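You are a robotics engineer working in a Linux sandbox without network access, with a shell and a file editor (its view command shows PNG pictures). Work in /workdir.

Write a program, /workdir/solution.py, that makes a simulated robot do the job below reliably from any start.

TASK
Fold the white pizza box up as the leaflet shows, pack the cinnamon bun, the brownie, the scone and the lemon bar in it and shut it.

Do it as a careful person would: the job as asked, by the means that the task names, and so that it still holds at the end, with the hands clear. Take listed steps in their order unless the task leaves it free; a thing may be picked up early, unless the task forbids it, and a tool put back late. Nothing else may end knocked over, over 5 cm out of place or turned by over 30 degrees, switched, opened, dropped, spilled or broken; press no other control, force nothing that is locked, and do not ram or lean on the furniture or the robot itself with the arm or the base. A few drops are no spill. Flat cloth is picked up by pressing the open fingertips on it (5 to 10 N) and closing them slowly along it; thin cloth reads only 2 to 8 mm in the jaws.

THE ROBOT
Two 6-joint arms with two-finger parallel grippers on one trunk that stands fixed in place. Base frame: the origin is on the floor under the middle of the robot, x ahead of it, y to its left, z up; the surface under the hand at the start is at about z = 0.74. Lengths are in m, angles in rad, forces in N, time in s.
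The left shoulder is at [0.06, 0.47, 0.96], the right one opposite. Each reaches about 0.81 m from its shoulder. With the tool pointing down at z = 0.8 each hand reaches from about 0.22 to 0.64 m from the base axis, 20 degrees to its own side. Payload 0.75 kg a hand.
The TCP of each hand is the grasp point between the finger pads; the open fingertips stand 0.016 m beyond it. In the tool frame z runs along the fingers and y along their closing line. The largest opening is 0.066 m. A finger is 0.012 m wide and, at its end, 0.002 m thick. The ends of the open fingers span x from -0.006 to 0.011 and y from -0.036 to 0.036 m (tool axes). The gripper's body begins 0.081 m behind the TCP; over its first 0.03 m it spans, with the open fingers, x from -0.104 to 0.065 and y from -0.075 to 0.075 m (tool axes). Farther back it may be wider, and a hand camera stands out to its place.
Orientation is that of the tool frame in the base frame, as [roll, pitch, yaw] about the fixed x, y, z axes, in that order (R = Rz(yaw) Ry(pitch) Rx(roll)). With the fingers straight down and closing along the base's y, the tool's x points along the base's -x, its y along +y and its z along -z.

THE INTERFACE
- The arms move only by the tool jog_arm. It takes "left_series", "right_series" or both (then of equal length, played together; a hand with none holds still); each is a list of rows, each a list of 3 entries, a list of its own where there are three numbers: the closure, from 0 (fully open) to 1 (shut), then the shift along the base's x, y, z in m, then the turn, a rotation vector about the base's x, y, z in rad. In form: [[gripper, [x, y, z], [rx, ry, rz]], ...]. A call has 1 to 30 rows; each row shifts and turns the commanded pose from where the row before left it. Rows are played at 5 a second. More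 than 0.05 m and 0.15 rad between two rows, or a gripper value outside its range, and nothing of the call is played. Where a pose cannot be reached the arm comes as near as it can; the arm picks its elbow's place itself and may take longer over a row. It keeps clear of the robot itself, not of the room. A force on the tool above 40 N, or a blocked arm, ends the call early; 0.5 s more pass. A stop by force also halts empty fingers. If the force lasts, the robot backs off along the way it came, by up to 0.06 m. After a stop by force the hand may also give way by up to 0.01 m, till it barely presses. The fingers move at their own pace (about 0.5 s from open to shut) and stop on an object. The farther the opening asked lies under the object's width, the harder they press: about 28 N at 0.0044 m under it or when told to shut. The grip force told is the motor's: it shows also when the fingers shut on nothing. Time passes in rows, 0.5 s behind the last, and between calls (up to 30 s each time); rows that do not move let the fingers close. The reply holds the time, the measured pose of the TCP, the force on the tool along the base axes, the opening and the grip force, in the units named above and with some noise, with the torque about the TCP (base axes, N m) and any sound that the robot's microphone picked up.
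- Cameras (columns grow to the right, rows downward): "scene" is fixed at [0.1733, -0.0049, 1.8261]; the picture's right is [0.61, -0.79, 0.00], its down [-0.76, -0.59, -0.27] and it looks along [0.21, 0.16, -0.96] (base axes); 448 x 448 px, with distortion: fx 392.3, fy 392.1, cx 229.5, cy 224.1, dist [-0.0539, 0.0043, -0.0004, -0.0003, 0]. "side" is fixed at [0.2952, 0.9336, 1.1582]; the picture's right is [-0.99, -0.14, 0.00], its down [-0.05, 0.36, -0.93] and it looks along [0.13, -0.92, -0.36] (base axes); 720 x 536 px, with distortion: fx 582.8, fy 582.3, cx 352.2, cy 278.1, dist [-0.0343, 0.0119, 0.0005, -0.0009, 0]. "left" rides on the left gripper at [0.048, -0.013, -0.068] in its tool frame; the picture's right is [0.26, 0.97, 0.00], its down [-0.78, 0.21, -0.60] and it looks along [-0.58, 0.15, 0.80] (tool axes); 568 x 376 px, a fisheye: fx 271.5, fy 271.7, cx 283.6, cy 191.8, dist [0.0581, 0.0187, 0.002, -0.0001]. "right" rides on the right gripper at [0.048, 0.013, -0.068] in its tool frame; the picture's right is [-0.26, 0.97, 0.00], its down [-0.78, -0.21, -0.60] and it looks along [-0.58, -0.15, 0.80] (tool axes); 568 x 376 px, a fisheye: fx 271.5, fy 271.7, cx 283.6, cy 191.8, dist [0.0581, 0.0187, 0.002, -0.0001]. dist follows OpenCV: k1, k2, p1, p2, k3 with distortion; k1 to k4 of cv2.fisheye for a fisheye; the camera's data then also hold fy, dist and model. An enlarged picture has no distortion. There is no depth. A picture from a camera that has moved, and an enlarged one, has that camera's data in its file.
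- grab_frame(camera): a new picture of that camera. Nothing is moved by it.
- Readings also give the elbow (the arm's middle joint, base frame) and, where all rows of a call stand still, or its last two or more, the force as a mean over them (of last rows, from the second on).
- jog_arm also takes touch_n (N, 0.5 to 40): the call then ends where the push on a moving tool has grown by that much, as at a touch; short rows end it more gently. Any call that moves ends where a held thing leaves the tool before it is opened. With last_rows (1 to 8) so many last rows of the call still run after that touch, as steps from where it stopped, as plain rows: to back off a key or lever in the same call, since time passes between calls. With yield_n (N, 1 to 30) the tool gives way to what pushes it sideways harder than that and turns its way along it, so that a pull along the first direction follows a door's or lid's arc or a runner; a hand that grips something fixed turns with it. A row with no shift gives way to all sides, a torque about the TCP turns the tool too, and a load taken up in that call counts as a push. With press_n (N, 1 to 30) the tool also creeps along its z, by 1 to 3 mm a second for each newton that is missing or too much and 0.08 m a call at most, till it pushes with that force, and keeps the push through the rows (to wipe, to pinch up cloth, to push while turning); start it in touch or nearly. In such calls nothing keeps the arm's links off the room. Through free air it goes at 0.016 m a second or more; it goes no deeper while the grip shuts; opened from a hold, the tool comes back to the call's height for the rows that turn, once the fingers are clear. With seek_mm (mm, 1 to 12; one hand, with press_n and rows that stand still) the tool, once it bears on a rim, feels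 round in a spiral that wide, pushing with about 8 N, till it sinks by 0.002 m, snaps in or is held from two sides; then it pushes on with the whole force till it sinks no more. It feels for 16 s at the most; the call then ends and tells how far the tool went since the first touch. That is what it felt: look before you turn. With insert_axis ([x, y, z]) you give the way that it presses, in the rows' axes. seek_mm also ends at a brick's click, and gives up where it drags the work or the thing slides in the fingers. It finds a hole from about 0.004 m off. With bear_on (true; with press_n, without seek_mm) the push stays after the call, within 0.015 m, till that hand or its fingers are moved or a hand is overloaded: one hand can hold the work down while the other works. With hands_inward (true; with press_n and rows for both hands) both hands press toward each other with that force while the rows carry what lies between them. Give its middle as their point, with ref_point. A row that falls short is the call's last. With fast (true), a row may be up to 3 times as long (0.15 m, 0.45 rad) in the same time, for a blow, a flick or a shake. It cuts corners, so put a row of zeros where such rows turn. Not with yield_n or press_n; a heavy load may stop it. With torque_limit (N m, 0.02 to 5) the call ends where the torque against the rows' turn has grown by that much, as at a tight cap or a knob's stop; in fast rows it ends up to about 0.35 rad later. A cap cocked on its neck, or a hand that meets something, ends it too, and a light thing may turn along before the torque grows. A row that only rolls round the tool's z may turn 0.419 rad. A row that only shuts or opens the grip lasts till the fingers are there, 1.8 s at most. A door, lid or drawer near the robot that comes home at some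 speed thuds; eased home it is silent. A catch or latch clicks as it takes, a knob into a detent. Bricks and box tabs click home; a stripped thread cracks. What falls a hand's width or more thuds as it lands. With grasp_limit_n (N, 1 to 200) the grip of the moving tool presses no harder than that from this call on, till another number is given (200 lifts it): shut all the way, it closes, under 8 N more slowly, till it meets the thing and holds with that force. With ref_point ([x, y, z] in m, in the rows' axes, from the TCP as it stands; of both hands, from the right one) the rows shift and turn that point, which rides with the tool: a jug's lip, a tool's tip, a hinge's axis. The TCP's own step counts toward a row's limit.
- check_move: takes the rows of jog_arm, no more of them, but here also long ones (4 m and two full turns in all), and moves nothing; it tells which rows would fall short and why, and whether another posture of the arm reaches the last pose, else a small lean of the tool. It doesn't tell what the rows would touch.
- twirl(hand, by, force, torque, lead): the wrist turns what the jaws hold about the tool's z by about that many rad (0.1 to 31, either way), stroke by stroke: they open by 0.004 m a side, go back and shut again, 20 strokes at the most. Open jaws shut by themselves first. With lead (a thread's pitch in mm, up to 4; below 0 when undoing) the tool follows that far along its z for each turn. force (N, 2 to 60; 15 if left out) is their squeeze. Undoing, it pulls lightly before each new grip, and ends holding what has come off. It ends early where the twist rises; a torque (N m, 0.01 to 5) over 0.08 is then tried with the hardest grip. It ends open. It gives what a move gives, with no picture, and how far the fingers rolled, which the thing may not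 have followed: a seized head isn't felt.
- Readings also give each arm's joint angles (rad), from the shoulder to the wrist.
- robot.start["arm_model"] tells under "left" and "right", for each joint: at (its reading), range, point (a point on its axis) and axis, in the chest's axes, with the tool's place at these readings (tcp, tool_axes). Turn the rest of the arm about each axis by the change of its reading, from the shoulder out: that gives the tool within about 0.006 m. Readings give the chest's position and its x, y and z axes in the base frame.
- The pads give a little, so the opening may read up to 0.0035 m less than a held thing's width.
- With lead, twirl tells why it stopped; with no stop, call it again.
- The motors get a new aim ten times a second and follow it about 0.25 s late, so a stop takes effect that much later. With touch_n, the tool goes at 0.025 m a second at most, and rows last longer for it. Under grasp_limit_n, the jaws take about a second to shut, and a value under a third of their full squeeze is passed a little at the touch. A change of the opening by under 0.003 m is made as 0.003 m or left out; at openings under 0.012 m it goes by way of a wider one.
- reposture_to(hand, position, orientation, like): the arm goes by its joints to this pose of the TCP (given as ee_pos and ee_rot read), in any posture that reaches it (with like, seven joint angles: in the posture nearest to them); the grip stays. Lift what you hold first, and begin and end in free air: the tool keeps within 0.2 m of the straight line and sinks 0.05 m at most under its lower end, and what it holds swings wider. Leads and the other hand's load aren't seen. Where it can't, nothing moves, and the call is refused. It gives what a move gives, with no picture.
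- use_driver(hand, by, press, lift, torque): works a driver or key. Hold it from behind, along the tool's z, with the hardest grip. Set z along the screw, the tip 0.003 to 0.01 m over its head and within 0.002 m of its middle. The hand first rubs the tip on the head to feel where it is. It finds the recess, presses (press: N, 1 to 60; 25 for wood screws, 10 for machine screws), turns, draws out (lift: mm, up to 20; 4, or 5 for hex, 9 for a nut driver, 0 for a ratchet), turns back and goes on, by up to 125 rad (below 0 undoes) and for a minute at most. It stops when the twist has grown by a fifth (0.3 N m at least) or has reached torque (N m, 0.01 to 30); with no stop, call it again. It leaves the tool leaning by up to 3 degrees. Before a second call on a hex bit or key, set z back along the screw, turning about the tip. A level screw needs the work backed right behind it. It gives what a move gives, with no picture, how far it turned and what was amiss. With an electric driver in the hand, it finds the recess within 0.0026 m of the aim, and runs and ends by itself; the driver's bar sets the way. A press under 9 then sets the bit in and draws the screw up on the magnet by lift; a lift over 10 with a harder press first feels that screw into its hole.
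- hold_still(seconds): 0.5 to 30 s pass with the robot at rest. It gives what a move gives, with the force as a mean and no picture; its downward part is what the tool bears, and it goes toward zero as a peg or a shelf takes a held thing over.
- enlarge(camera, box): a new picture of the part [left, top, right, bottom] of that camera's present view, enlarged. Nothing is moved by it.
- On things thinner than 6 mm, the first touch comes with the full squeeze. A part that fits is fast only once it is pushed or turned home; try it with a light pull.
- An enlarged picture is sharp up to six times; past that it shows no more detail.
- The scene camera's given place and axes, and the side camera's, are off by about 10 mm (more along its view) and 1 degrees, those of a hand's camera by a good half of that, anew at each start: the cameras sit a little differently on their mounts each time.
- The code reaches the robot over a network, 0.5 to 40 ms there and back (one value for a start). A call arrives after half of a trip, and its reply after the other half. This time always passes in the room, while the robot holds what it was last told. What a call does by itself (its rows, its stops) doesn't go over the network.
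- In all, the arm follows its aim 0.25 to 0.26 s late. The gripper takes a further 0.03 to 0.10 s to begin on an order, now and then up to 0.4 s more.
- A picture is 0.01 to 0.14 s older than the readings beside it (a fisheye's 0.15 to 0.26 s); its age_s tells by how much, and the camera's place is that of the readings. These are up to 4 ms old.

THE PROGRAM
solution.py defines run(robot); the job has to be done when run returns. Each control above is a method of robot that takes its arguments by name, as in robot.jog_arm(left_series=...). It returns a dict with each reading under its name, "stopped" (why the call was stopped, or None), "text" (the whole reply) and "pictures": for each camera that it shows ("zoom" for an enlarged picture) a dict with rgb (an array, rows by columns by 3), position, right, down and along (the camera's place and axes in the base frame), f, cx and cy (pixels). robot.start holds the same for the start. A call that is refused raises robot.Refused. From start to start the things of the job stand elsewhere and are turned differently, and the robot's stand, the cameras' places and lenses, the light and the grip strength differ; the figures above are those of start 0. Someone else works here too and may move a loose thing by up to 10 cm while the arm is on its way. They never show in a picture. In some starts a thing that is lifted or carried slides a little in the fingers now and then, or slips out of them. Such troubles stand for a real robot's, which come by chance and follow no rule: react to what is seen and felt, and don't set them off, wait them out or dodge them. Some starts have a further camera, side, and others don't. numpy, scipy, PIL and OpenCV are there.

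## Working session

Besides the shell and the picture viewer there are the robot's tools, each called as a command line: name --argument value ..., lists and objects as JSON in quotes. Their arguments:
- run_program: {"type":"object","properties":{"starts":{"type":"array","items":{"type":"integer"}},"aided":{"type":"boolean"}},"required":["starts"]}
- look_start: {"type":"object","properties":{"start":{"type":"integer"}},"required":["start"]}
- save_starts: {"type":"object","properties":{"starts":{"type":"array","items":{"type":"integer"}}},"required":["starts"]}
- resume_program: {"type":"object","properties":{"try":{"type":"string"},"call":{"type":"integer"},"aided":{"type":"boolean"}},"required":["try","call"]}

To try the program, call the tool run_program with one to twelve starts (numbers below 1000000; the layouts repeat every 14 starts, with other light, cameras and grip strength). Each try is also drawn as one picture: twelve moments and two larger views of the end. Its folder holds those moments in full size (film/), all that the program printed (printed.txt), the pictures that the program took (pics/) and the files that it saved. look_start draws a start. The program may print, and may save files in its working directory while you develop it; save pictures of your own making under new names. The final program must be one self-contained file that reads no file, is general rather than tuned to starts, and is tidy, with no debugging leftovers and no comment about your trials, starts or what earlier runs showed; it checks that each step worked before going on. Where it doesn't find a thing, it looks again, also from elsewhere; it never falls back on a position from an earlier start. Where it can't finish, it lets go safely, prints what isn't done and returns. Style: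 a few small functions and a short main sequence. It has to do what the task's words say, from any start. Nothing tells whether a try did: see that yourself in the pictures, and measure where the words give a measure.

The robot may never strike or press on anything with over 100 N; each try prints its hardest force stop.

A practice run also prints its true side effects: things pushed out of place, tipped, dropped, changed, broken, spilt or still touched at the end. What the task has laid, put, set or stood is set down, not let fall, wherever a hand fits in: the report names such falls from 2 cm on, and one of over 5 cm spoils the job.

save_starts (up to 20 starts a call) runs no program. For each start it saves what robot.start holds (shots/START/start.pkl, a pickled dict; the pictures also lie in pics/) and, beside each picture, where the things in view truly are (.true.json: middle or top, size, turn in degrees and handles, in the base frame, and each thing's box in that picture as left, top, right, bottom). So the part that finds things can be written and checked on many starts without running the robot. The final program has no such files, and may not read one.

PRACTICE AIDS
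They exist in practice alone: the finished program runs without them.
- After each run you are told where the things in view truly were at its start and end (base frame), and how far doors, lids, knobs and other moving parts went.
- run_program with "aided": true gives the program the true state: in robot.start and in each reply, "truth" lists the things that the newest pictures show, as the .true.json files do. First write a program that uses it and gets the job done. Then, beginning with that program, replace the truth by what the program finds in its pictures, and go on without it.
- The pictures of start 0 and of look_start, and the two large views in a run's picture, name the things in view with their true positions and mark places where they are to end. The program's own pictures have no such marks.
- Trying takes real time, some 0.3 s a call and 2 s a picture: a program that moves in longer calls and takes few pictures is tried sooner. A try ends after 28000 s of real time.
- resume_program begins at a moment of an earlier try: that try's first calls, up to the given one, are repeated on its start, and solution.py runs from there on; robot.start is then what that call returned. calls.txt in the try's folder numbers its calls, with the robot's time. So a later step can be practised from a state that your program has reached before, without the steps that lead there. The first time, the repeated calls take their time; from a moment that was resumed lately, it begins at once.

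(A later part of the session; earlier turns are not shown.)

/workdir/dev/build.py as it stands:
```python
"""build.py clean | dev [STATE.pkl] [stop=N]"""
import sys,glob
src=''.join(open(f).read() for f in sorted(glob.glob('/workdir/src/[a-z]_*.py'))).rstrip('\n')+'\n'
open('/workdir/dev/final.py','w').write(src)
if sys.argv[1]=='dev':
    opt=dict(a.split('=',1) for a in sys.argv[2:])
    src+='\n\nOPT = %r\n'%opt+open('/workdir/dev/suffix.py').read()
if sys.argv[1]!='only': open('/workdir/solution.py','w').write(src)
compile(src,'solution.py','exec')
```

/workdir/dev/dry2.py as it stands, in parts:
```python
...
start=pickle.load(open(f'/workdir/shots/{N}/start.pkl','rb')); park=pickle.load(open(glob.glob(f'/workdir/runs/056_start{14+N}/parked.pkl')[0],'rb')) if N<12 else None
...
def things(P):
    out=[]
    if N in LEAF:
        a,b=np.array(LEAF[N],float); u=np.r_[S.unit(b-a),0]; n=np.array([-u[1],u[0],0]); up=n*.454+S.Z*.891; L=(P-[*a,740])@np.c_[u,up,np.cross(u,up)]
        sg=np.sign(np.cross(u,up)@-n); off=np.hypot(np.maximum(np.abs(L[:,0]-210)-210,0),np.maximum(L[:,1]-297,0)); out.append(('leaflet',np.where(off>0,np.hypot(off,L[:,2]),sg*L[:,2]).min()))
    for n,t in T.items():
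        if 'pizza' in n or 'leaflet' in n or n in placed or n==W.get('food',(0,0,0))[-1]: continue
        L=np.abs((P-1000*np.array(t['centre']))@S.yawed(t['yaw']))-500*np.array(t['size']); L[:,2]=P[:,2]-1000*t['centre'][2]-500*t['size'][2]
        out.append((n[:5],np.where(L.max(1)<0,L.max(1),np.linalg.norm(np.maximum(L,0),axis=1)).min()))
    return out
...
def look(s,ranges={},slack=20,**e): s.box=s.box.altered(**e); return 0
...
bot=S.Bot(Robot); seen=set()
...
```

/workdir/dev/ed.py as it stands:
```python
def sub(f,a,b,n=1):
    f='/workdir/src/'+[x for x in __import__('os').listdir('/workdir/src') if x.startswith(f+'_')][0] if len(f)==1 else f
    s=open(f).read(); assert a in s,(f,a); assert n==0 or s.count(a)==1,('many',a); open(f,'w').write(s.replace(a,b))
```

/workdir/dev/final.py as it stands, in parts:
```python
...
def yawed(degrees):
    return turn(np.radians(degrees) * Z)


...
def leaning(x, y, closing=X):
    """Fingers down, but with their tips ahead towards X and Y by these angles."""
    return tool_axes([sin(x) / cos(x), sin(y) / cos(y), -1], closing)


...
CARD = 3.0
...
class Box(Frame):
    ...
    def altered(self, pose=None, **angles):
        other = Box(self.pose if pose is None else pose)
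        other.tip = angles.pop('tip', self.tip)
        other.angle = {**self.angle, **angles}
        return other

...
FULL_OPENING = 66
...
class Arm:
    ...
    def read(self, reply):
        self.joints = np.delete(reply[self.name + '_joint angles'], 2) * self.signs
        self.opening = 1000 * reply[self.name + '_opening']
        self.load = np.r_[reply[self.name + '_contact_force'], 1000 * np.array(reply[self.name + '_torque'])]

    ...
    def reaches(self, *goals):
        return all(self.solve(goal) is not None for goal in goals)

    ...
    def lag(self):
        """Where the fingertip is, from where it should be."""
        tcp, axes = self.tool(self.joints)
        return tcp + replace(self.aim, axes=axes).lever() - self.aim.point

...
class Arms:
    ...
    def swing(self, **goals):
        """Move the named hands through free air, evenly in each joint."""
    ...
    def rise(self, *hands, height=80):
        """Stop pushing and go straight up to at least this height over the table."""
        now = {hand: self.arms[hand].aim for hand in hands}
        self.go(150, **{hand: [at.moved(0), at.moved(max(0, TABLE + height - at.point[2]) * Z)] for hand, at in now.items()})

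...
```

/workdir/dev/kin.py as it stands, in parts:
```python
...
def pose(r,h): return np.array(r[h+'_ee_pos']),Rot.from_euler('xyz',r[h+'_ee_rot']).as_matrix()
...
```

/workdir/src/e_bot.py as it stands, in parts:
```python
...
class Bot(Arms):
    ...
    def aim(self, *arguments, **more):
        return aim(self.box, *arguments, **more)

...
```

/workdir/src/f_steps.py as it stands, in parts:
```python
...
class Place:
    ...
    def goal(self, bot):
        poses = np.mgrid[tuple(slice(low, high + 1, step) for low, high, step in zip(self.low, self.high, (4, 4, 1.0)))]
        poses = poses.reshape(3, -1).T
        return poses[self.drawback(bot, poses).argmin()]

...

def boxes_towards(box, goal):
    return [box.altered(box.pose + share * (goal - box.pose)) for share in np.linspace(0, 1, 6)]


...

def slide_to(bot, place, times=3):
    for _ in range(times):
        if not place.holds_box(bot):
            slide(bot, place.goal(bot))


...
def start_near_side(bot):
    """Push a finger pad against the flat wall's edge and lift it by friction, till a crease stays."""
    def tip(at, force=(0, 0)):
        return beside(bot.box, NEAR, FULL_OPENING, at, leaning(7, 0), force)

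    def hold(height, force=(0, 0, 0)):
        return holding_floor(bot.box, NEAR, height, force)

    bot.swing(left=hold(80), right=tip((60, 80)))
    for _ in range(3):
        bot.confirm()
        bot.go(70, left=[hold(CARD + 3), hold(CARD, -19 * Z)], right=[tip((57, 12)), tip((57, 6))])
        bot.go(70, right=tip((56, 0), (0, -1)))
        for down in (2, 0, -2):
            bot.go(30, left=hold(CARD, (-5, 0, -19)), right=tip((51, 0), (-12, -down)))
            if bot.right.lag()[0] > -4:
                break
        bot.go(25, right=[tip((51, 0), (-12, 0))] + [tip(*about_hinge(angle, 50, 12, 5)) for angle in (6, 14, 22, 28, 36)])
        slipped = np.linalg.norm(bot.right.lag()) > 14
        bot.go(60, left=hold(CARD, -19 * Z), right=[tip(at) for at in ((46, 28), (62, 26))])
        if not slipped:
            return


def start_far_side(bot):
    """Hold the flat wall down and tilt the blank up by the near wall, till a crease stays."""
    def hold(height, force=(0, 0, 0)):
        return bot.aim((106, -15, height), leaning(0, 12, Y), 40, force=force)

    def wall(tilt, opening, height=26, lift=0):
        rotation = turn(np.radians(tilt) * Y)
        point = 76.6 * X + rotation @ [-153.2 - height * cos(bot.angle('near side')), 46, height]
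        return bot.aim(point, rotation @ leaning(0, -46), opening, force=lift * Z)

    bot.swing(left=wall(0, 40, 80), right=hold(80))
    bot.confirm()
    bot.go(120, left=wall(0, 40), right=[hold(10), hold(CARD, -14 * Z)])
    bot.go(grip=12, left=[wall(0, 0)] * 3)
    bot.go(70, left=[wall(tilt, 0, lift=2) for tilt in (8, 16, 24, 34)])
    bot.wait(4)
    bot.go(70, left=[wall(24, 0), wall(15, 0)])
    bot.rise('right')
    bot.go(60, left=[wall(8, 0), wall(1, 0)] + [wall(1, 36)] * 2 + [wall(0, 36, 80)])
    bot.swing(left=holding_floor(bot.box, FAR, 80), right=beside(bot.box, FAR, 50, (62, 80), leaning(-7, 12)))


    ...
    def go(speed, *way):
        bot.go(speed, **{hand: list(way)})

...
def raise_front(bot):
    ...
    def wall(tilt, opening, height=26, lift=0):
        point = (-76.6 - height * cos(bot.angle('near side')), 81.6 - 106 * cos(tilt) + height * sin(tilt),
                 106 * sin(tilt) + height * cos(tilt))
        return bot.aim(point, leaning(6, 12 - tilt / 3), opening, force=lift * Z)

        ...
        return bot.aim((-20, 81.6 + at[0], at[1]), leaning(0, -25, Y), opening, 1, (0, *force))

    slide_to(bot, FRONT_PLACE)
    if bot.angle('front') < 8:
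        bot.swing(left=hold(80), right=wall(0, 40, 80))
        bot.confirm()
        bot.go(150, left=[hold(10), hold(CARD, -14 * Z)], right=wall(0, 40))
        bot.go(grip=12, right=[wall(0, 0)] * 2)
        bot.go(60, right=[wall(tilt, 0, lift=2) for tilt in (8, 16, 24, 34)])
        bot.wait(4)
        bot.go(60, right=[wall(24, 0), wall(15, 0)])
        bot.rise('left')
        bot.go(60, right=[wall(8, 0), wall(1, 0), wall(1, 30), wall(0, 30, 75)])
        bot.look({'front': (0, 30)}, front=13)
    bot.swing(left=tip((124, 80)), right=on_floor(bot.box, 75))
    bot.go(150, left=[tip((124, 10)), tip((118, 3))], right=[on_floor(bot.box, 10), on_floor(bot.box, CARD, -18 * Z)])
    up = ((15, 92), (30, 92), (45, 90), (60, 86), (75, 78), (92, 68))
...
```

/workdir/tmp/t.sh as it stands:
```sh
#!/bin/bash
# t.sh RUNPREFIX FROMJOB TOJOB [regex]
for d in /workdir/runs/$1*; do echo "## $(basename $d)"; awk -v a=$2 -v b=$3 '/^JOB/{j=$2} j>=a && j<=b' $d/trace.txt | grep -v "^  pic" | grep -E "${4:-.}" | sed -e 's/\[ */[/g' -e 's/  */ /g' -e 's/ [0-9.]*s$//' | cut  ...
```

View /workdir/runs/068_start52/film.png

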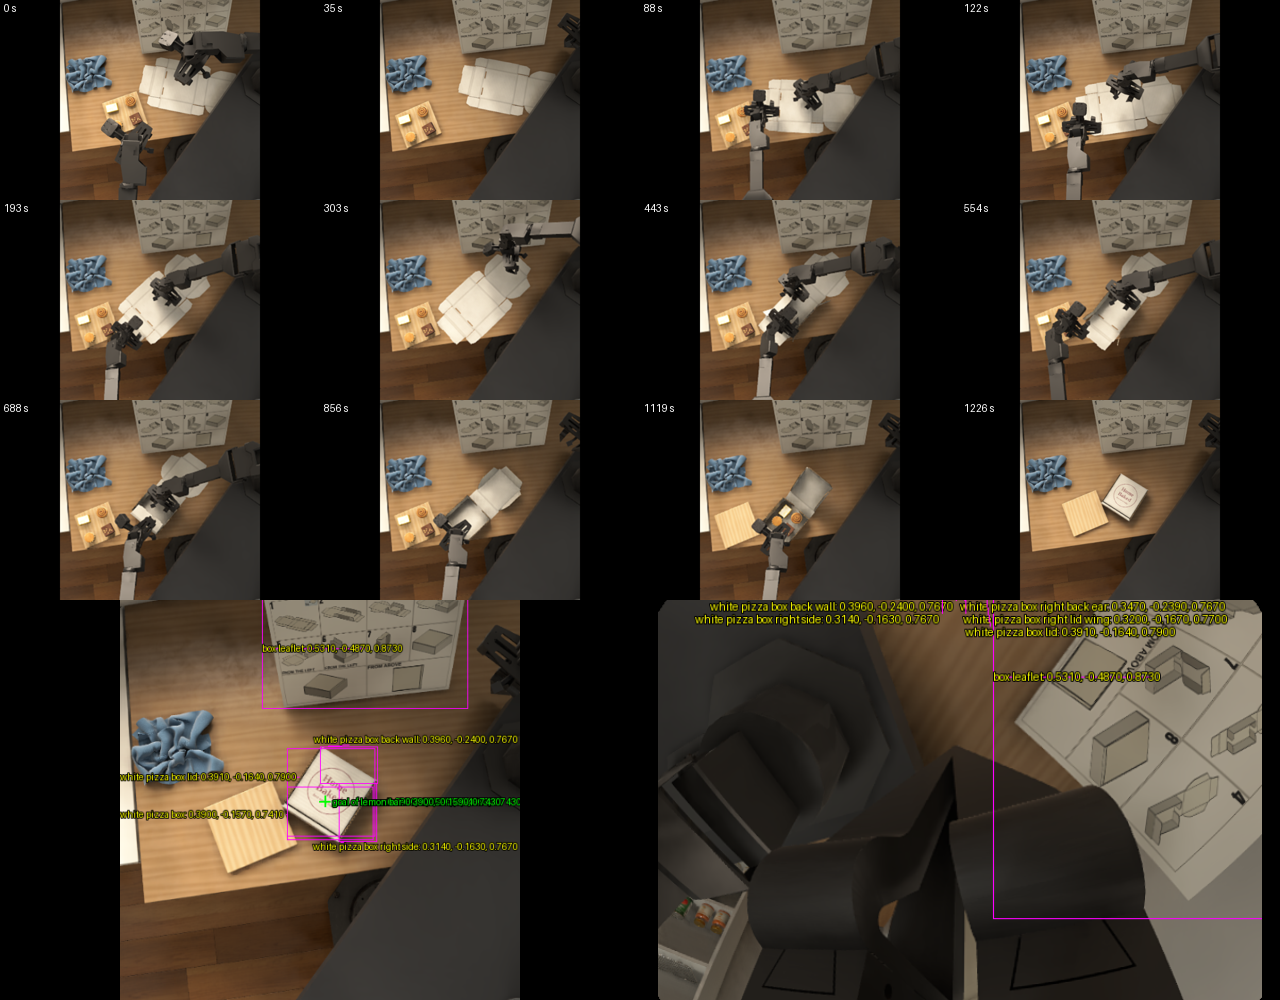

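```bash
cd /workdir && python3 - <<'EOF'
import sys; sys.path.append('/workdir/dev')
from ed import sub
sub('f',"@ leaning(0, lean), FULL_OPENING","@ leaning(0, lean, -X), FULL_OPENING")
EOF
python3 dev/build.py only && python3 dev/dry2.py 10 v > tmp/dry.txt; (head -12 tmp/dry.txt; tail -3 tmp/dry.txt) | cut -c1-200; tmp/t.sh 068_start51 5 6 | cut -c1-170 | head -70
```

```text
find the blank             True [ 370. -252.  -65.] 0s
   place [428. -80.  -4.] [41.6]   place [416. -47.  -6.] [61.1]   place [ 369. -102.  -13.] [81.4]   place [366. -36.   1.] [61.2]   place [366. -84.   6.] [53.6]
   push [ 421.3 -101.8  740. ] [535.9  68.2 740. ]
   place [400. -96.  -4.] [1.8]   place [392. -87.  -1.] [0.7]   place [389. -38. -13.] [2.3]   place [390.   4.  -1.] [0.3]   place [398. -24.  -4.] [2.1]
   slid to [400. -96. -65.]
   slid to [400. -96. -47.]
   slid to [400. -96. -29.]
   slid to [400. -96. -11.]
   slid to [400. -96.  -4.]
slide the blank into reach True [400. -96.  -4.] 80s 6:l:f+/cinna:913 9:l:f+/brown:940 11:l:f+/bun b:940 l el0.85 p0.34 r-0.4..1.4 r el0.70 p0.38 r-0.3..2.5
   left 324/117 206/61 150/49 267/82 289/83 240/94 149/56 242/102 144/49 144/21
   right 158/25 148/23 205/58 160/51 142/63 161/24 146/48 264/104 252/104 212/54
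   push [651.1 238.9 740. ] [550.5  89.7 740. ]
put the board back         True [ 388.2 -163.7   -4. ] 42s l el1.22 p0.42 r1.4..1.6
total 876.6
## 068_start51
JOB 5 fold the far side wall call 136
c137 215s start_far_side:1050 | l e[-1 -2 2] F[4 -4 -2] o39.9 | r e[-3 1 2] F[6 5 0] o40.1
 L44 [404.3 -123.7 -5.1] moved [-0.3 -0.5 0.1] mis 0.10 err [-2.7 0.3 -0.1]
c139 217s start_far_side:1052 | l e[1 -3 2] F[1 -2 -2] o39.9 | r e[-3 1 4] F[7 5 -27] o39.9
c140 221s start_far_side:1053 | l e[1 -2 1] F[2 -1 -1] o2.2
c141 223s start_far_side:1054 | l e[-19 -2 -21] F[3 -2 1] o0.0
 >> stopped in row 6 (left hand): the held thing left the tool; the commanded pose is now the measured one
c142 225s start_far_side:1054 | l e[-19 -2 -21] F[3 -2 0] o0.0 | r e[-4 0 4] F[3 1 -2] o40.1
c143 226s start_far_side:1054 | l e[1 -2 7] F[9 -6 -2] o0.0 | r e[-3 0 4] F[4 1 -28] o39.8
c144 230s start_far_side:1055 | l e[2 -2 7] F[6 -4 -1] o0.0 | r e[-4 1 4] F[2 0 -29] o39.4
c145 232s start_far_side:1056 | l e[-3 1 -4] F[-5 6 3] o0.0
c146 233s start_far_side:1057 | r e[0 2 0] F[-1 -1 3] o40.1
c147 237s start_far_side:1058 | l e[0 1 -4] F[-4 3 3] o36.0
c148 240s start_far_side:1059 | l e[0 -2 -1] F[6 -5 -2] o44.0 | r e[-2 2 -3] F[7 5 -1] o50.2
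 L45 [384.4 -116.7 -1. ] moved [-19.9 6.9 4.1] mis 0.17 err [-2.6 1.3 0. ] NS=89/79 FS=13/-0
c150 243s fold_side:1079 | l e[1 2 -1] F[-1 -4 -29] o43.9 | r e[0 -1 -1] F[2 2 -6] o50.0
c151 248s fold_side:1082 | l e[2 0 0] F[6 -6 -19] o44.0 | r e[-9 -3 -11] F[0 0 -8] o18.9
c152 255s fold_side:1084 | l e[2 0 0] F[6 -5 -19] o44.0 | r e[-9 -3 -11] F[0 1 -8] o18.9
c153 257s fold_side:1086 | l e[2 0 0] F[0 -1 -12] o44.0 | r e[1 2 -3] F[-1 0 3] o50.2
c154 259s fold_side:1088 | l e[1 0 1] F[-2 2 3] o44.0 | r e[0 2 -2] F[-1 0 3] o50.2
c155 263s fold_side:1089 | l e[0 3 -2] F[-3 1 -2] o44.0 | r e[-1 0 -4] F[-2 -2 -2] o50.2
c156 264s reposture:579 | l e[-3 1 -5] F[2 -1 2] o44.0
c157 264s reposture:579 | r e[-3 -1 -6] F[2 1 2] o50.2
 L46 [382.2 -120.5 -2.6] moved [-2.2 -3.8 -1.6] mis 0.09 err [-3.8 1.5 -0.6] NS=89/80 FS=4/? FFE=0/? FBE=0/1
 !! not yet
c159 270s start_far_side:1050 | l e[-1 -1 -3] F[2 -4 -2] o39.9 | r e[1 3 1] F[5 5 -1] o40.1
 L47 [381.9 -120.6 -2.4] moved [-0.3 -0.1 0.1] mis 0.17 err [-4.1 1.4 -0.4] NS=89/80
c161 272s start_far_side:1052 | l e[-1 -2 2] F[3 -4 -4] o39.9 | r e[-2 -1 4] F[8 6 -26] o39.8
c162 276s start_far_side:1053 | l e[1 -2 2] F[2 -1 -2] o2.0
c163 278s start_far_side:1054 | l e[4 -1 3] F[4 -2 2] o2.4
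c164 282s start_far_side:1055 | l e[4 -1 2] F[4 -2 2] o2.4 | r e[-2 -1 3] F[7 6 -27] o39.9
c165 284s start_far_side:1056 | l e[3 0 3] F[-8 10 5] o2.4
c166 285s start_far_side:1057 | r e[1 2 2] F[0 0 2] o40.1
c167 289s start_far_side:1058 | l e[1 2 0] F[-4 4 3] o36.2
c168 292s start_far_side:1059 | l e[1 1 4] F[5 -6 -2] o44.2 | r e[-1 2 1] F[6 4 0] o50.2
 L48 [383.5 -116.1 -2.7] moved [1.6 4.5 -0.2] mis 0.10 err [-2.5 0.9 0.3]
c170 295s fold_side:1079 | l e[-2 2 0] F[0 -3 -28] o44.2 | r e[-1 -2 0] F[-1 -1 -1] o50.2
c171 299s fold_side:1082 | l e[-2 2 0] F[4 -1 -16] o44.4 | r e[6 -2 9] F[-4 1 -19] o19.7
c172 307s fold_side:1084 | l e[-3 1 0] F[4 -2 -16] o44.5 | r e[3 -1 4] F[-4 -1 -14] o20.1
c173 309s fold_side:1086 | l e[-2 1 1] F[4 -7 -14] o44.4 | r e[0 1 1] F[0 0 4] o50.0
c174 311s fold_side:1088 | l e[0 -4 1] F[-3 2 3] o44.2 | r e[-1 1 2] F[-1 -1 4] o50.0
c175 314s fold_side:1089 | l e[-4 -1 2] F[-3 1 -2] o44.2 | r e[0 -2 -1] F[-2 -2 -1] o50.0
c176 315s reposture:579 | l e[-2 0 -2] F[0 -1 -1] o44.2
c177 316s reposture:579 | r e[-1 -1 -2] F[-1 2 0] o50.0
 L49 [382.5 -117.6 -3.3] moved [-1. -1.4 -0.6] mis 0.02 err [-3.5 0.4 -0.3] FS=88/? FFE=-3/? FBE=0/-20
JOB 6 fold the far back ear call 178
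c179 322s fold_ear:1112 | l e[-2 -4 5] F[4 -5 0] o55.3 | r e[0 -1 1] F[4 3 -1] o55.1
 L50 [382.8 -118.7 -3.3] moved [0.3 -1.2 0. ] mis 0.14 err [-3.2 -0.7 -0.3] FFE=-3/-20 FBE=0/-20
c181 325s fold_ear:1114 | l e[-4 0 0] F[3 -5 -26] o55.1
c182 327s fold_ear:1116 | r e[1 -2 -1] F[0 -1 -1] o39.9
c183 330s fold_ear:1118 | r e[2 2 3] F[3 4 -1] o24.8
c184 334s fold_ear:1119 | l e[-5 0 0] F[3 -4 -27] o55.1 | r e[2 2 3] F[1 2 -2] o24.8
c185 336s fold_ear:1121 | r e[3 2 3] F[0 -2 3] o24.8
c186 338s fold_ear:1123 | r e[4 1 1] F[3 3 -1] o63.9
c187 340s fold_ear:1125 | r e[3 -2 1] F[4 4 -2] o23.0
c188 347s fold_ear:1127 | l e[-5 0 0] F[2 -4 -27] o55.1 | r e[3 -1 1] F[3 5 -1] o23.0
c189 349s fold_ear:1128 | r e[-2 -2 -1] F[-1 -1 2] o62.6
c190 351s fold_ear:1129 | l e[0 -3 2] F[0 0 2] o55.3 | r e[2 0 3] F[0 0 2] o62.6
c191 355s fold_ear:1130 | l e[-2 -1 2] F[-1 1 -2] o55.3 | r e[-2 -2 0] F[-2 -1 -2] o62.6
c192 356s reposture:579 | l e[-1 1 -1] F[-1 0 -1] o55.3
c193 356s reposture:579 | r e[-2 -1 -3] F[1 1 1] o62.6
 L51 [384.8 -118.4 -3.5] moved [2. 0.4 -0.2] mis 0.02 err [-2.2 0.6 -0.5] FS=89/? FBE=91/90
```

```bash
cd /workdir && for f in runs/06[2-8]*/trace.txt; do grep -B1 ">> stopped" $f | grep -v '^--' | paste - - | sed -E 's/\| [lr] e[^>]*//' | cut -c1-130 | sed "s|^|$(echo $f | cut -d/ -f2) |"; done; grep -h "heard" runs/06[2-8]*/trace.txt | sort | uniq -c
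```

```text
062_start29 c219 435s roll_front:1044 >> stopped in row 4 (left hand): the held thing left the tool; the commanded pose is now the measured on
062_start30 c230 460s roll_front:1041 >> stopped in row 2 (left hand): the held thing left the tool; the commanded pose is now the measured on
062_start30 c424 919s shut:1294 >> stopped in row 7 (right hand): the force on the tool passed its limit at 40 N (the readings are from after 
063_start33 c238 452s roll_front:1047 >> stopped in row 2 (left hand): the held thing left the tool; the commanded pose is now the measured on
063_start35 c243 475s roll_front:1047 >> stopped in row 2 (left hand): the held thing left the tool; the commanded pose is now the measured on
063_start41 c242 461s roll_front:1047 >> stopped in row 2 (left hand): the held thing left the tool; the commanded pose is now the measured on
064_start35 c252 508s roll_front:1055 >> stopped in row 2 (left hand): the held thing left the tool; the commanded pose is now the measured on
064_start35 c254 511s roll_front:1055 >> stopped in row 1 (left hand): the held thing left the tool; the commanded pose is now the measured on
064_start41 c242 480s roll_front:1058 >> stopped in row 1 (left hand): the held thing left the tool; the commanded pose is now the measured on
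064_start42 c139 230s start_far_side:925 >> stopped in row 8 (left hand): the held thing left the tool; the commanded pose is now the measured
066_start23 c368 633s roll_front:1085 >> stopped in row 2 (left hand): the held thing left the tool; the commanded pose is now the measured on
066_start26 c334 595s roll_front:1088 >> stopped in row 1 (left hand): the held thing left the tool; the commanded pose is now the measured on
067_start36 c287 521s roll_front:1095 >> stopped in row 1 (left hand): the held thing left the tool; the commanded pose is now the measured on
067_start47 c16 17s slide:895 >> stopped in row 4 (left hand): the force on the tool passed its limit at 50 N (the readings are from after the
067_start48 c274 524s roll_front:1095 >> stopped in row 1 (left hand): the held thing left the tool; the commanded pose is now the measured on
067_start48 c276 527s roll_front:1095 >> stopped in row 4 (left hand): the held thing left the tool; the commanded pose is now the measured on
067_start49 c254 500s roll_front:1092 >> stopped in row 2 (left hand): the held thing left the tool; the commanded pose is now the measured on
067_start49 c256 503s roll_front:1092 >> stopped in row 1 (left hand): the held thing left the tool; the commanded pose is now the measured on
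068_start51 c141 223s start_far_side:1054 >> stopped in row 6 (left hand): the held thing left the tool; the commanded pose is now the measure
068_start51 c298 578s roll_front:1184 >> stopped in row 2 (left hand): the held thing left the tool; the commanded pose is now the measured on
068_start52 c410 697s roll_front:1187 >> stopped in row 1 (left hand): the held thing left the tool; the commanded pose is now the measured on
     25   >> heard: click, click
      1   >> heard: thud
```

```bash
cd /workdir && for r in 064_start42 068_start51 066_start23 067_start47 068_start53 067_start49; do echo $r; grep -A0 -E "start_far_side" runs/$r/trace.txt | grep -v pic | sed -n 2,6p | cut -c1-120; grep -E "^  L.*NS=" runs/$r/trace.txt | head -2 | cut -c1-140; done;  tmp/t.sh 067_start47 1 2 | sed -n 8,30p | cut -c1-200
```

```text
064_start42
--
c137 225s start_far_side:923 | l e[ 1 -3  3] F[ 2 -2 -2] o40.0 | r e[-4 -3  3] F[  7   6 -26] o40.0
c138 228s start_far_side:924 | l e[ 1 -3  2] F[ 3 -2 -3] o2.2
c139 230s start_far_side:925 | l e[-7 -1 -4] F[ 2 -1  1] o0.0
--
  L37 [ 405.2 -122.2   -2.8] moved [ 0.9 -0.   0.1] mis 0.01 err [ 2.2 -4.2 -0.8]  NS=0/10 0.6s
  L38 [ 405.7 -122.4   -2.6] moved [ 0.5 -0.3  0.1] mis 0.03 err [ 2.7 -4.4 -0.6]  NS=13/25 0.7s
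068_start51
--
c139 217s start_far_side:1052 | l e[ 1 -3  2] F[ 1 -2 -2] o39.9 | r e[-3  1  4] F[  7   5 -27] o39.9
c140 221s start_far_side:1053 | l e[ 1 -2  1] F[ 2 -1 -1] o2.2
c141 223s start_far_side:1054 | l e[-19  -2 -21] F[ 3 -2  1] o0.0
--
  L43 [ 404.6 -123.2   -5.2] moved [ 1.1 -0.5 -0.2] mis 0.02 err [-2.4  0.8 -0.2]  NS=89/90 NFE=-28/? NBE=-27/-29 2.0s
  L45 [ 384.4 -116.7   -1. ] moved [-19.9   6.9   4.1] mis 0.17 err [-2.6  1.3  0. ]  NS=89/79 FS=13/-0 0.7s
066_start23
--
c189 276s start_far_side:953 | l e[ 2 -3  2] F[ 3 -4 -2] o40.2 | r e[-1 -3  4] F[  8   5 -25] o40.2
c190 280s start_far_side:954 | l e[ 0 -4  2] F[ 3 -5 -6] o2.7
c191 282s start_far_side:955 | l e[ 0 -3  2] F[ 2 -1  3] o2.3
c192 287s start_far_side:956 | l e[ 1 -2  2] F[-1  1  2] o2.3 | r e[-1 -2  5] F[  4   3 -27] o40.2
  L57 [ 405.1 -126.7   -5.4] moved [ 1.3  1.2 -0.1] mis 0.02 err [-0.9  1.3 -0.4]  NS=92/92 NFE=-34/? NBE=-33/-34 2.1s
  L66 [ 404.1 -132.4   -6.3] moved [ 1.6 -1.   0. ] mis 0.01 err [-1.9  1.6 -0.3]  NS=88/88 NBE=91/91 1.7s
067_start47
--
c142 207s start_far_side:960 | l e[ 0 -2  2] F[ 2 -4 -2] o40.0 | r e[-2  1  4] F[  6   3 -26] o39.4
c143 211s start_far_side:961 | l e[ 0 -4  3] F[ 3 -5 -4] o2.4
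c144 214s start_far_side:962 | l e[ 2 -2  3] F[ 5 -3  2] o2.4
c145 218s start_far_side:963 | l e[ 2 -3  4] F[ 3 -2  3] o2.4 | r e[-2  1  5] F[  8   3 -27] o39.4
  L43 [ 416.6 -134.1    2.8] moved [2.6 0.6 0.6] mis 0.01 err [ 1.6  1.9 -0.2]  NS=89/90 NFE=-27/? NBE=-28/-28 1.9s
  L50 [ 420.5 -132.     1.9] moved [ 1.2 -1.8 -0.1] mis 0.03 err [ 1.5  1.  -0.1]  NS=87/87 NBE=91/90 1.9s
068_start53
--
c127 205s start_far_side:1052 | l e[ 0 -1  2] F[ 3 -4 -3] o40.0 | r e[-4  0  3] F[  8   4 -25] o39.7
c128 209s start_far_side:1053 | l e[ 0 -2  2] F[ 5 -6 -2] o2.3
c129 211s start_far_side:1054 | l e[3 0 1] F[ 8 -7  2] o2.3
c130 216s start_far_side:1055 | l e[3 0 1] F[ 7 -7  2] o2.3 | r e[-4  0  4] F[  6   4 -26] o39.4
  L39 [ 413.3 -130.    -2.2] moved [3.  0.1 0.1] mis 0.01 err [ 2.3 -2.  -0.2]  NS=87/89 NFE=-24/? NBE=-24/-25 2.0s
  L46 [ 417.7 -134.4   -2.7] moved [ 1.2 -1.5 -0.1] mis 0.04 err [ 2.7 -1.4 -0.7]  NS=85/86 NBE=90/90 1.5s
067_start49
--
c131 210s start_far_side:960 | l e[ 0 -2  1] F[ 4 -5 -3] o40.1 | r e[-1 -2  3] F[  9   5 -26] o39.8
c132 214s start_far_side:961 | l e[ 0 -4  2] F[ 2 -3 -3] o2.4
c133 216s start_far_side:962 | l e[ 0 -1  1] F[ 5 -5  3] o2.4
c134 221s start_far_side:963 | l e[ 1 -1  2] F[ 5 -4  3] o2.4 | r e[-1 -2  3] F[  5   4 -28] o39.6
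  L39 [ 410.7 -127.9   -1.6] moved [2.3 0.5 0.3] mis 0.01 err [-0.3 -0.9 -0.6]  NS=88/90 NFE=-27/? NBE=-27/-28 1.9s
  L46 [ 415.1 -128.5   -2.3] moved [ 1.  -1.2 -0.1] mis 0.01 err [ 0.1 -0.5 -0.3]  NS=86/87 NBE=89/92 1.9s
 food lemon bar 0.75 [359. 343. 750.] 5 err [-7. 26.] yaw -176.0 tilt 0
 food brownie 0.84 [462.5 271. 750. ] 15 err [-7.5 26. ] yaw 105.0 tilt 0
 food scone 0.95 [371. 254.5 750. ] 0 err [-8. 25.5] yaw 119.0 tilt 0
c11 12s slide:883 | l e[-1 1 1] F[2 -4 -1] o50.0 | r e[-1 2 4] F[8 3 0] o45.9
 L6 [460.8 -38.6 17.8] moved [0.2 0.1 -0. ] mis 0.01 err [-10.2 25.4 -0.2]
c13 14s slide:885 | l e[-1 2 -2] F[0 1 -2] o50.0 | r e[-1 1 1] F[0 1 -2] o45.9
c14 15s slide:887 | l e[-3 6 -3] F[4 -10 -23] o49.1 | r e[-4 -2 1] F[6 3 -19] o45.9
c15 16s slide:887 | l e[-3 6 0] F[9 -15 -28] o48.6 | r e[-4 -1 0] F[6 2 -10] o45.9
c16 17s slide:895 | l e[7 86 0] F[-2 1 0] o50.0 | r e[57 83 4] F[6 6 -3] o45.9
 >> stopped in row 4 (left hand): the force on the tool passed its limit at 50 N (the readings are from after the stop); the commanded pose is now the measured one
c17 19s slide:895 | l e[7 86 0] F[-2 1 1] o50.0 | r e[56 84 5] F[6 5 -2] o45.9
 !! Failed('stopped in row 4 (left hand): the force on the tool passed its limit at 50 N (the readings are from after the stop); the commanded pose is now the measured on
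c18 21s let_go:1402 | r e[-2 0 -6] F[0 1 3] o59.9
c19 24s let_go:1403 | r e[-3 1 -6] F[-1 -1 -2] o59.9
c20 25s reposture:546 | r e[-4 1 -6] F[3 -1 3] o59.9
c21 28s let_go:1402 | l e[-1 0 0] F[0 1 3] o64.0
c22 30s let_go:1403 | l e[-2 1 -3] F[-2 1 -1] o64.0
c23 31s reposture:546 | l e[-2 0 -3] F[1 0 3] o64.0
c24 32s survey:787 | l e[0 0 2] F[2 1 2] o64.0 | r e[-1 -2 1] F[1 0 3] o59.9
c25 33s reposture:546 | l e[0 0 0] F[0 0 -2] o64.0
c26 33s reposture:546 | r e[0 0 -1] F[0 2 -2] o59.9
 L7 [424. -112.1 10. ] moved [20. 19.9 10. ] mis 0.48 err [-39. -37.1 -9. ]
 L9 [452.1 -49.5 18.2] moved [3.1 -2.5 -1.8] mis 0.01 err [-10.9 25.5 -0.8]
```

```bash
cd /workdir && cat > tmp/e1.py <<'EOF'
import sys; sys.path.append('/workdir/dev')
from ed import sub
s=open('/workdir/src/f_steps.py').read(); a=s.index('def boxes_towards'); b=s.index('def slide_to')
s=s[:a]+'''def boxes_towards(box, goal, stretches=5):
    return [box.altered(box.pose + share * (goal - box.pose)) for share in np.linspace(0, 1, stretches + 1)]


def on_floor(box, height=CARD, force=(0, 0, 0), twist=0):
    """The right fingertips on the middle of the tray's floor."""
    return aim(box, (0, -16, height), yawed(twist) @ leaning(0, 15), 46, force=force)


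def against_friction(start, end):
    """The way between two aims, with the pull added that sliding along it takes."""
    travel = end.point - start.point
    pull = 5 * travel / max(np.linalg.norm(travel), 6)
    return [replace(goal, force=goal.force + pull) for goal in (start, end)] + [end]


def feel(bot, **presses):
    """Press down, and correct the arms' height by where the fingertips come to rest."""
    for _ in range(5):
        bot.go(60, **presses)
        errors = [bot.arms[hand].lag()[2] for hand in presses]
        for hand, error in zip(presses, errors):
            bot.arms[hand].errors[8] -= error
        if np.abs(errors).max() < 1:
            return


def slide(bot, goal):
    """Press on the card and push it over the table, a stretch at a time. Only two hands can turn it."""
    def presses(box, height, force=0):
        right = {'right': on_floor(box, height, -force * Z, twist)}
        return right if left is None else {**right, 'left': aim(box, (0, 150, height), left, 46, force=-1.3 * force * Z)}

    twist = max(0, -15 - bot.box.pose[2])
    for left in [yawed(twist + more) @ leaning(0, -lean) for more, lean in ((0, 25), (25, 30), (50, 37))] + [None]:
        most = 0 if left is None else 25
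        end = np.r_[goal[:2], np.clip(goal[2], *(bot.box.pose[2] + [-most, most]))]
        boxes = boxes_towards(bot.box, end, 1 + int(np.linalg.norm((end - bot.box.pose) * (1, 1, 3)) / 35))
        if left is None or bot.left.reaches(*[presses(box, height)['left'] for box in boxes for height in (-10, 100)]):
            break
    bot.swing(**presses(bot.box, 90))
    if bot.look() > 8:
        return
    bot.go(**presses(bot.box, 15))
    for box in boxes[1:]:
        starts, ends = presses(bot.box, CARD, 10), presses(box, CARD, 10)
        feel(bot, **starts)
        bot.box = box
        bot.go(60, **{hand: against_friction(starts[hand], ends[hand]) for hand in ends})
    bot.rise(*ends, height=90)
    bot.look(slack=30)


'''+s[b:]
open('/workdir/src/f_steps.py','w').write(s)
sub('f',"bot.go(70, left=[wall(tilt, 0, lift=2) for tilt in (8, 16, 24, 34)])","bot.go(70, carrying=True, left=[wall(tilt, 0, lift=2) for tilt in (8, 16, 24, 34)])")
sub('f',"bot.go(60, right=[wall(tilt, 0, lift=2) for tilt in (8, 16, 24, 34)])","bot.go(60, carrying=True, right=[wall(tilt, 0, lift=2) for tilt in (8, 16, 24, 34)])")
sub('g',"    for _ in range(3):\n        try:","    for _ in range(4):\n        try:")
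EOF
python3 tmp/e1.py; python3 dev/build.py only; (python3 dev/dry2.py 10 v > tmp/dry.txt; head -12 tmp/dry.txt | cut -c1-200) & (for n in 2 3 5; do python3 dev/dry2.py $n | grep -E "slide|place the|FAIL|total|hh"| cut -c1-200; done); wait
```

```text
slide the blank into reach True [ 404. -132.    4.] 20s 10:card/bun b(-10)
total 730.4
find the blank             True [ 370. -252.  -65.] 0s
   place [428. -80.  -4.] [41.6]   place [416. -47.  -6.] [61.1]   place [ 369. -102.  -13.] [81.4]   place [366. -36.   1.] [61.2]   place [366. -84.   6.] [53.6]
   push [ 421.3 -101.8  740. ] [535.9  68.2 740. ]
   place [400. -96.  -4.] [1.8]   place [392. -87.  -1.] [0.7]   place [389. -38. -13.] [2.3]   place [390.   4.  -1.] [0.3]   place [398. -24.  -4.] [2.1]
   slid to [400. -96. -65.]
   slid to [400. -96. -40.]
   slid to [400. -96. -15.]
   slid to [400. -96.  -4.]
slide the blank into reach True [400. -96.  -4.] 86s l el0.63 p0.34 r-0.9..1.4 r el0.70 p0.38 r-0.3..2.5
   left 324/117 206/61 150/49 267/82 289/83 240/94 149/56 242/102 144/49 144/21
   right 158/25 148/23 205/58 160/51 142/63 161/24 146/48 264/104 252/104 212/54
calibrate the arms         True [400. -96.  -4.] 74s l el1.21 p0.74 r-1.7..2.0 r el1.16 p0.48 r-3.0..2.7
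total 723.6Traceback (most recent call last):
  File "/workdir/dev/dry2.py", line 126, in <module>
    try: ok=step(bot,*args)
            ~~~~^^^^^^^^^^^
  File "/workdir/dev/final.py", line 1543, in place_blank
    survey(bot)
    ~~~~~~^^^^^
  File "/workdir/dev/dry2.py", line 99, in survey
    _survey(bot); plan,room,ft=bot.map; im=np.clip(plan.take(plan.view.rgb)[...,::-1],0,255).astype('u1').copy(); im[np.abs(room)<5]=(0,0,255); im[np.abs(ft)<5]=(0,255,255)
    ~~~~~~~^^^^^
  File "/workdir/dev/final.py", line 828, in survey
    bot.step_aside(*HANDS)
    ~~~~~~~~~~~~~~^^^^^^^^
  File "/workdir/dev/final.py", line 651, in step_aside
    self.swing(**{hand: self.arms[hand].aside() for hand in hands})
    ~~~~~~~~~~^^^^^^^^^^^^^^^^^^^^^^^^^^^^^^^^^^^^^^^^^^^^^^^^^^^^^
  File "/workdir/dev/final.py", line 642, in swing
    self.play([{hand: (start + share * (end - start), goals[hand]) for hand, (start, end) in ways.items()}
    ~~~~~~~~~^^^^^^^^^^^^^^^^^^^^^^^^^^^^^^^^^^^^^^^^^^^^^^^^^^^^^^^^^^^^^^^^^^^^^^^^^^^^^^^^^^^^^^^^^^^^^
               for share in np.arange(1, count + 1) / count])
               ^^^^^^^^^^^^^^^^^^^^^^^^^^^^^^^^^^^^^^^^^^^^^^
  File "/workdir/dev/dry2.py", line 33, in play
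    for n,d in things(P*1000): W[n]=min(W.get(n,(9,'')),(d/1000,'%s:%s/%s:%d'%(h[0],a,n,line.f_lineno)))
               ~~~~~~^^^^^^^^
  File "/workdir/dev/dry2.py", line 58, in things
    L=np.abs((P-1000*np.array(t['centre']))@S.yawed(t['yaw']))-500*np.array(t['size']); L[:,2]=P[:,2]-1000*t['centre'][2]-500*t['size'][2]
                                                    ~^^^^^^^
KeyError: 'yaw'
```

```bash
cd /workdir && sed -i "s/if 'pizza' in n or 'leaflet' in n or n in placed/if 'yaw' not in t or 'pizza' in n or 'leaflet' in n or n in placed/" dev/dry2.py && python3 dev/build.py dev
```

```text
(no output)
```

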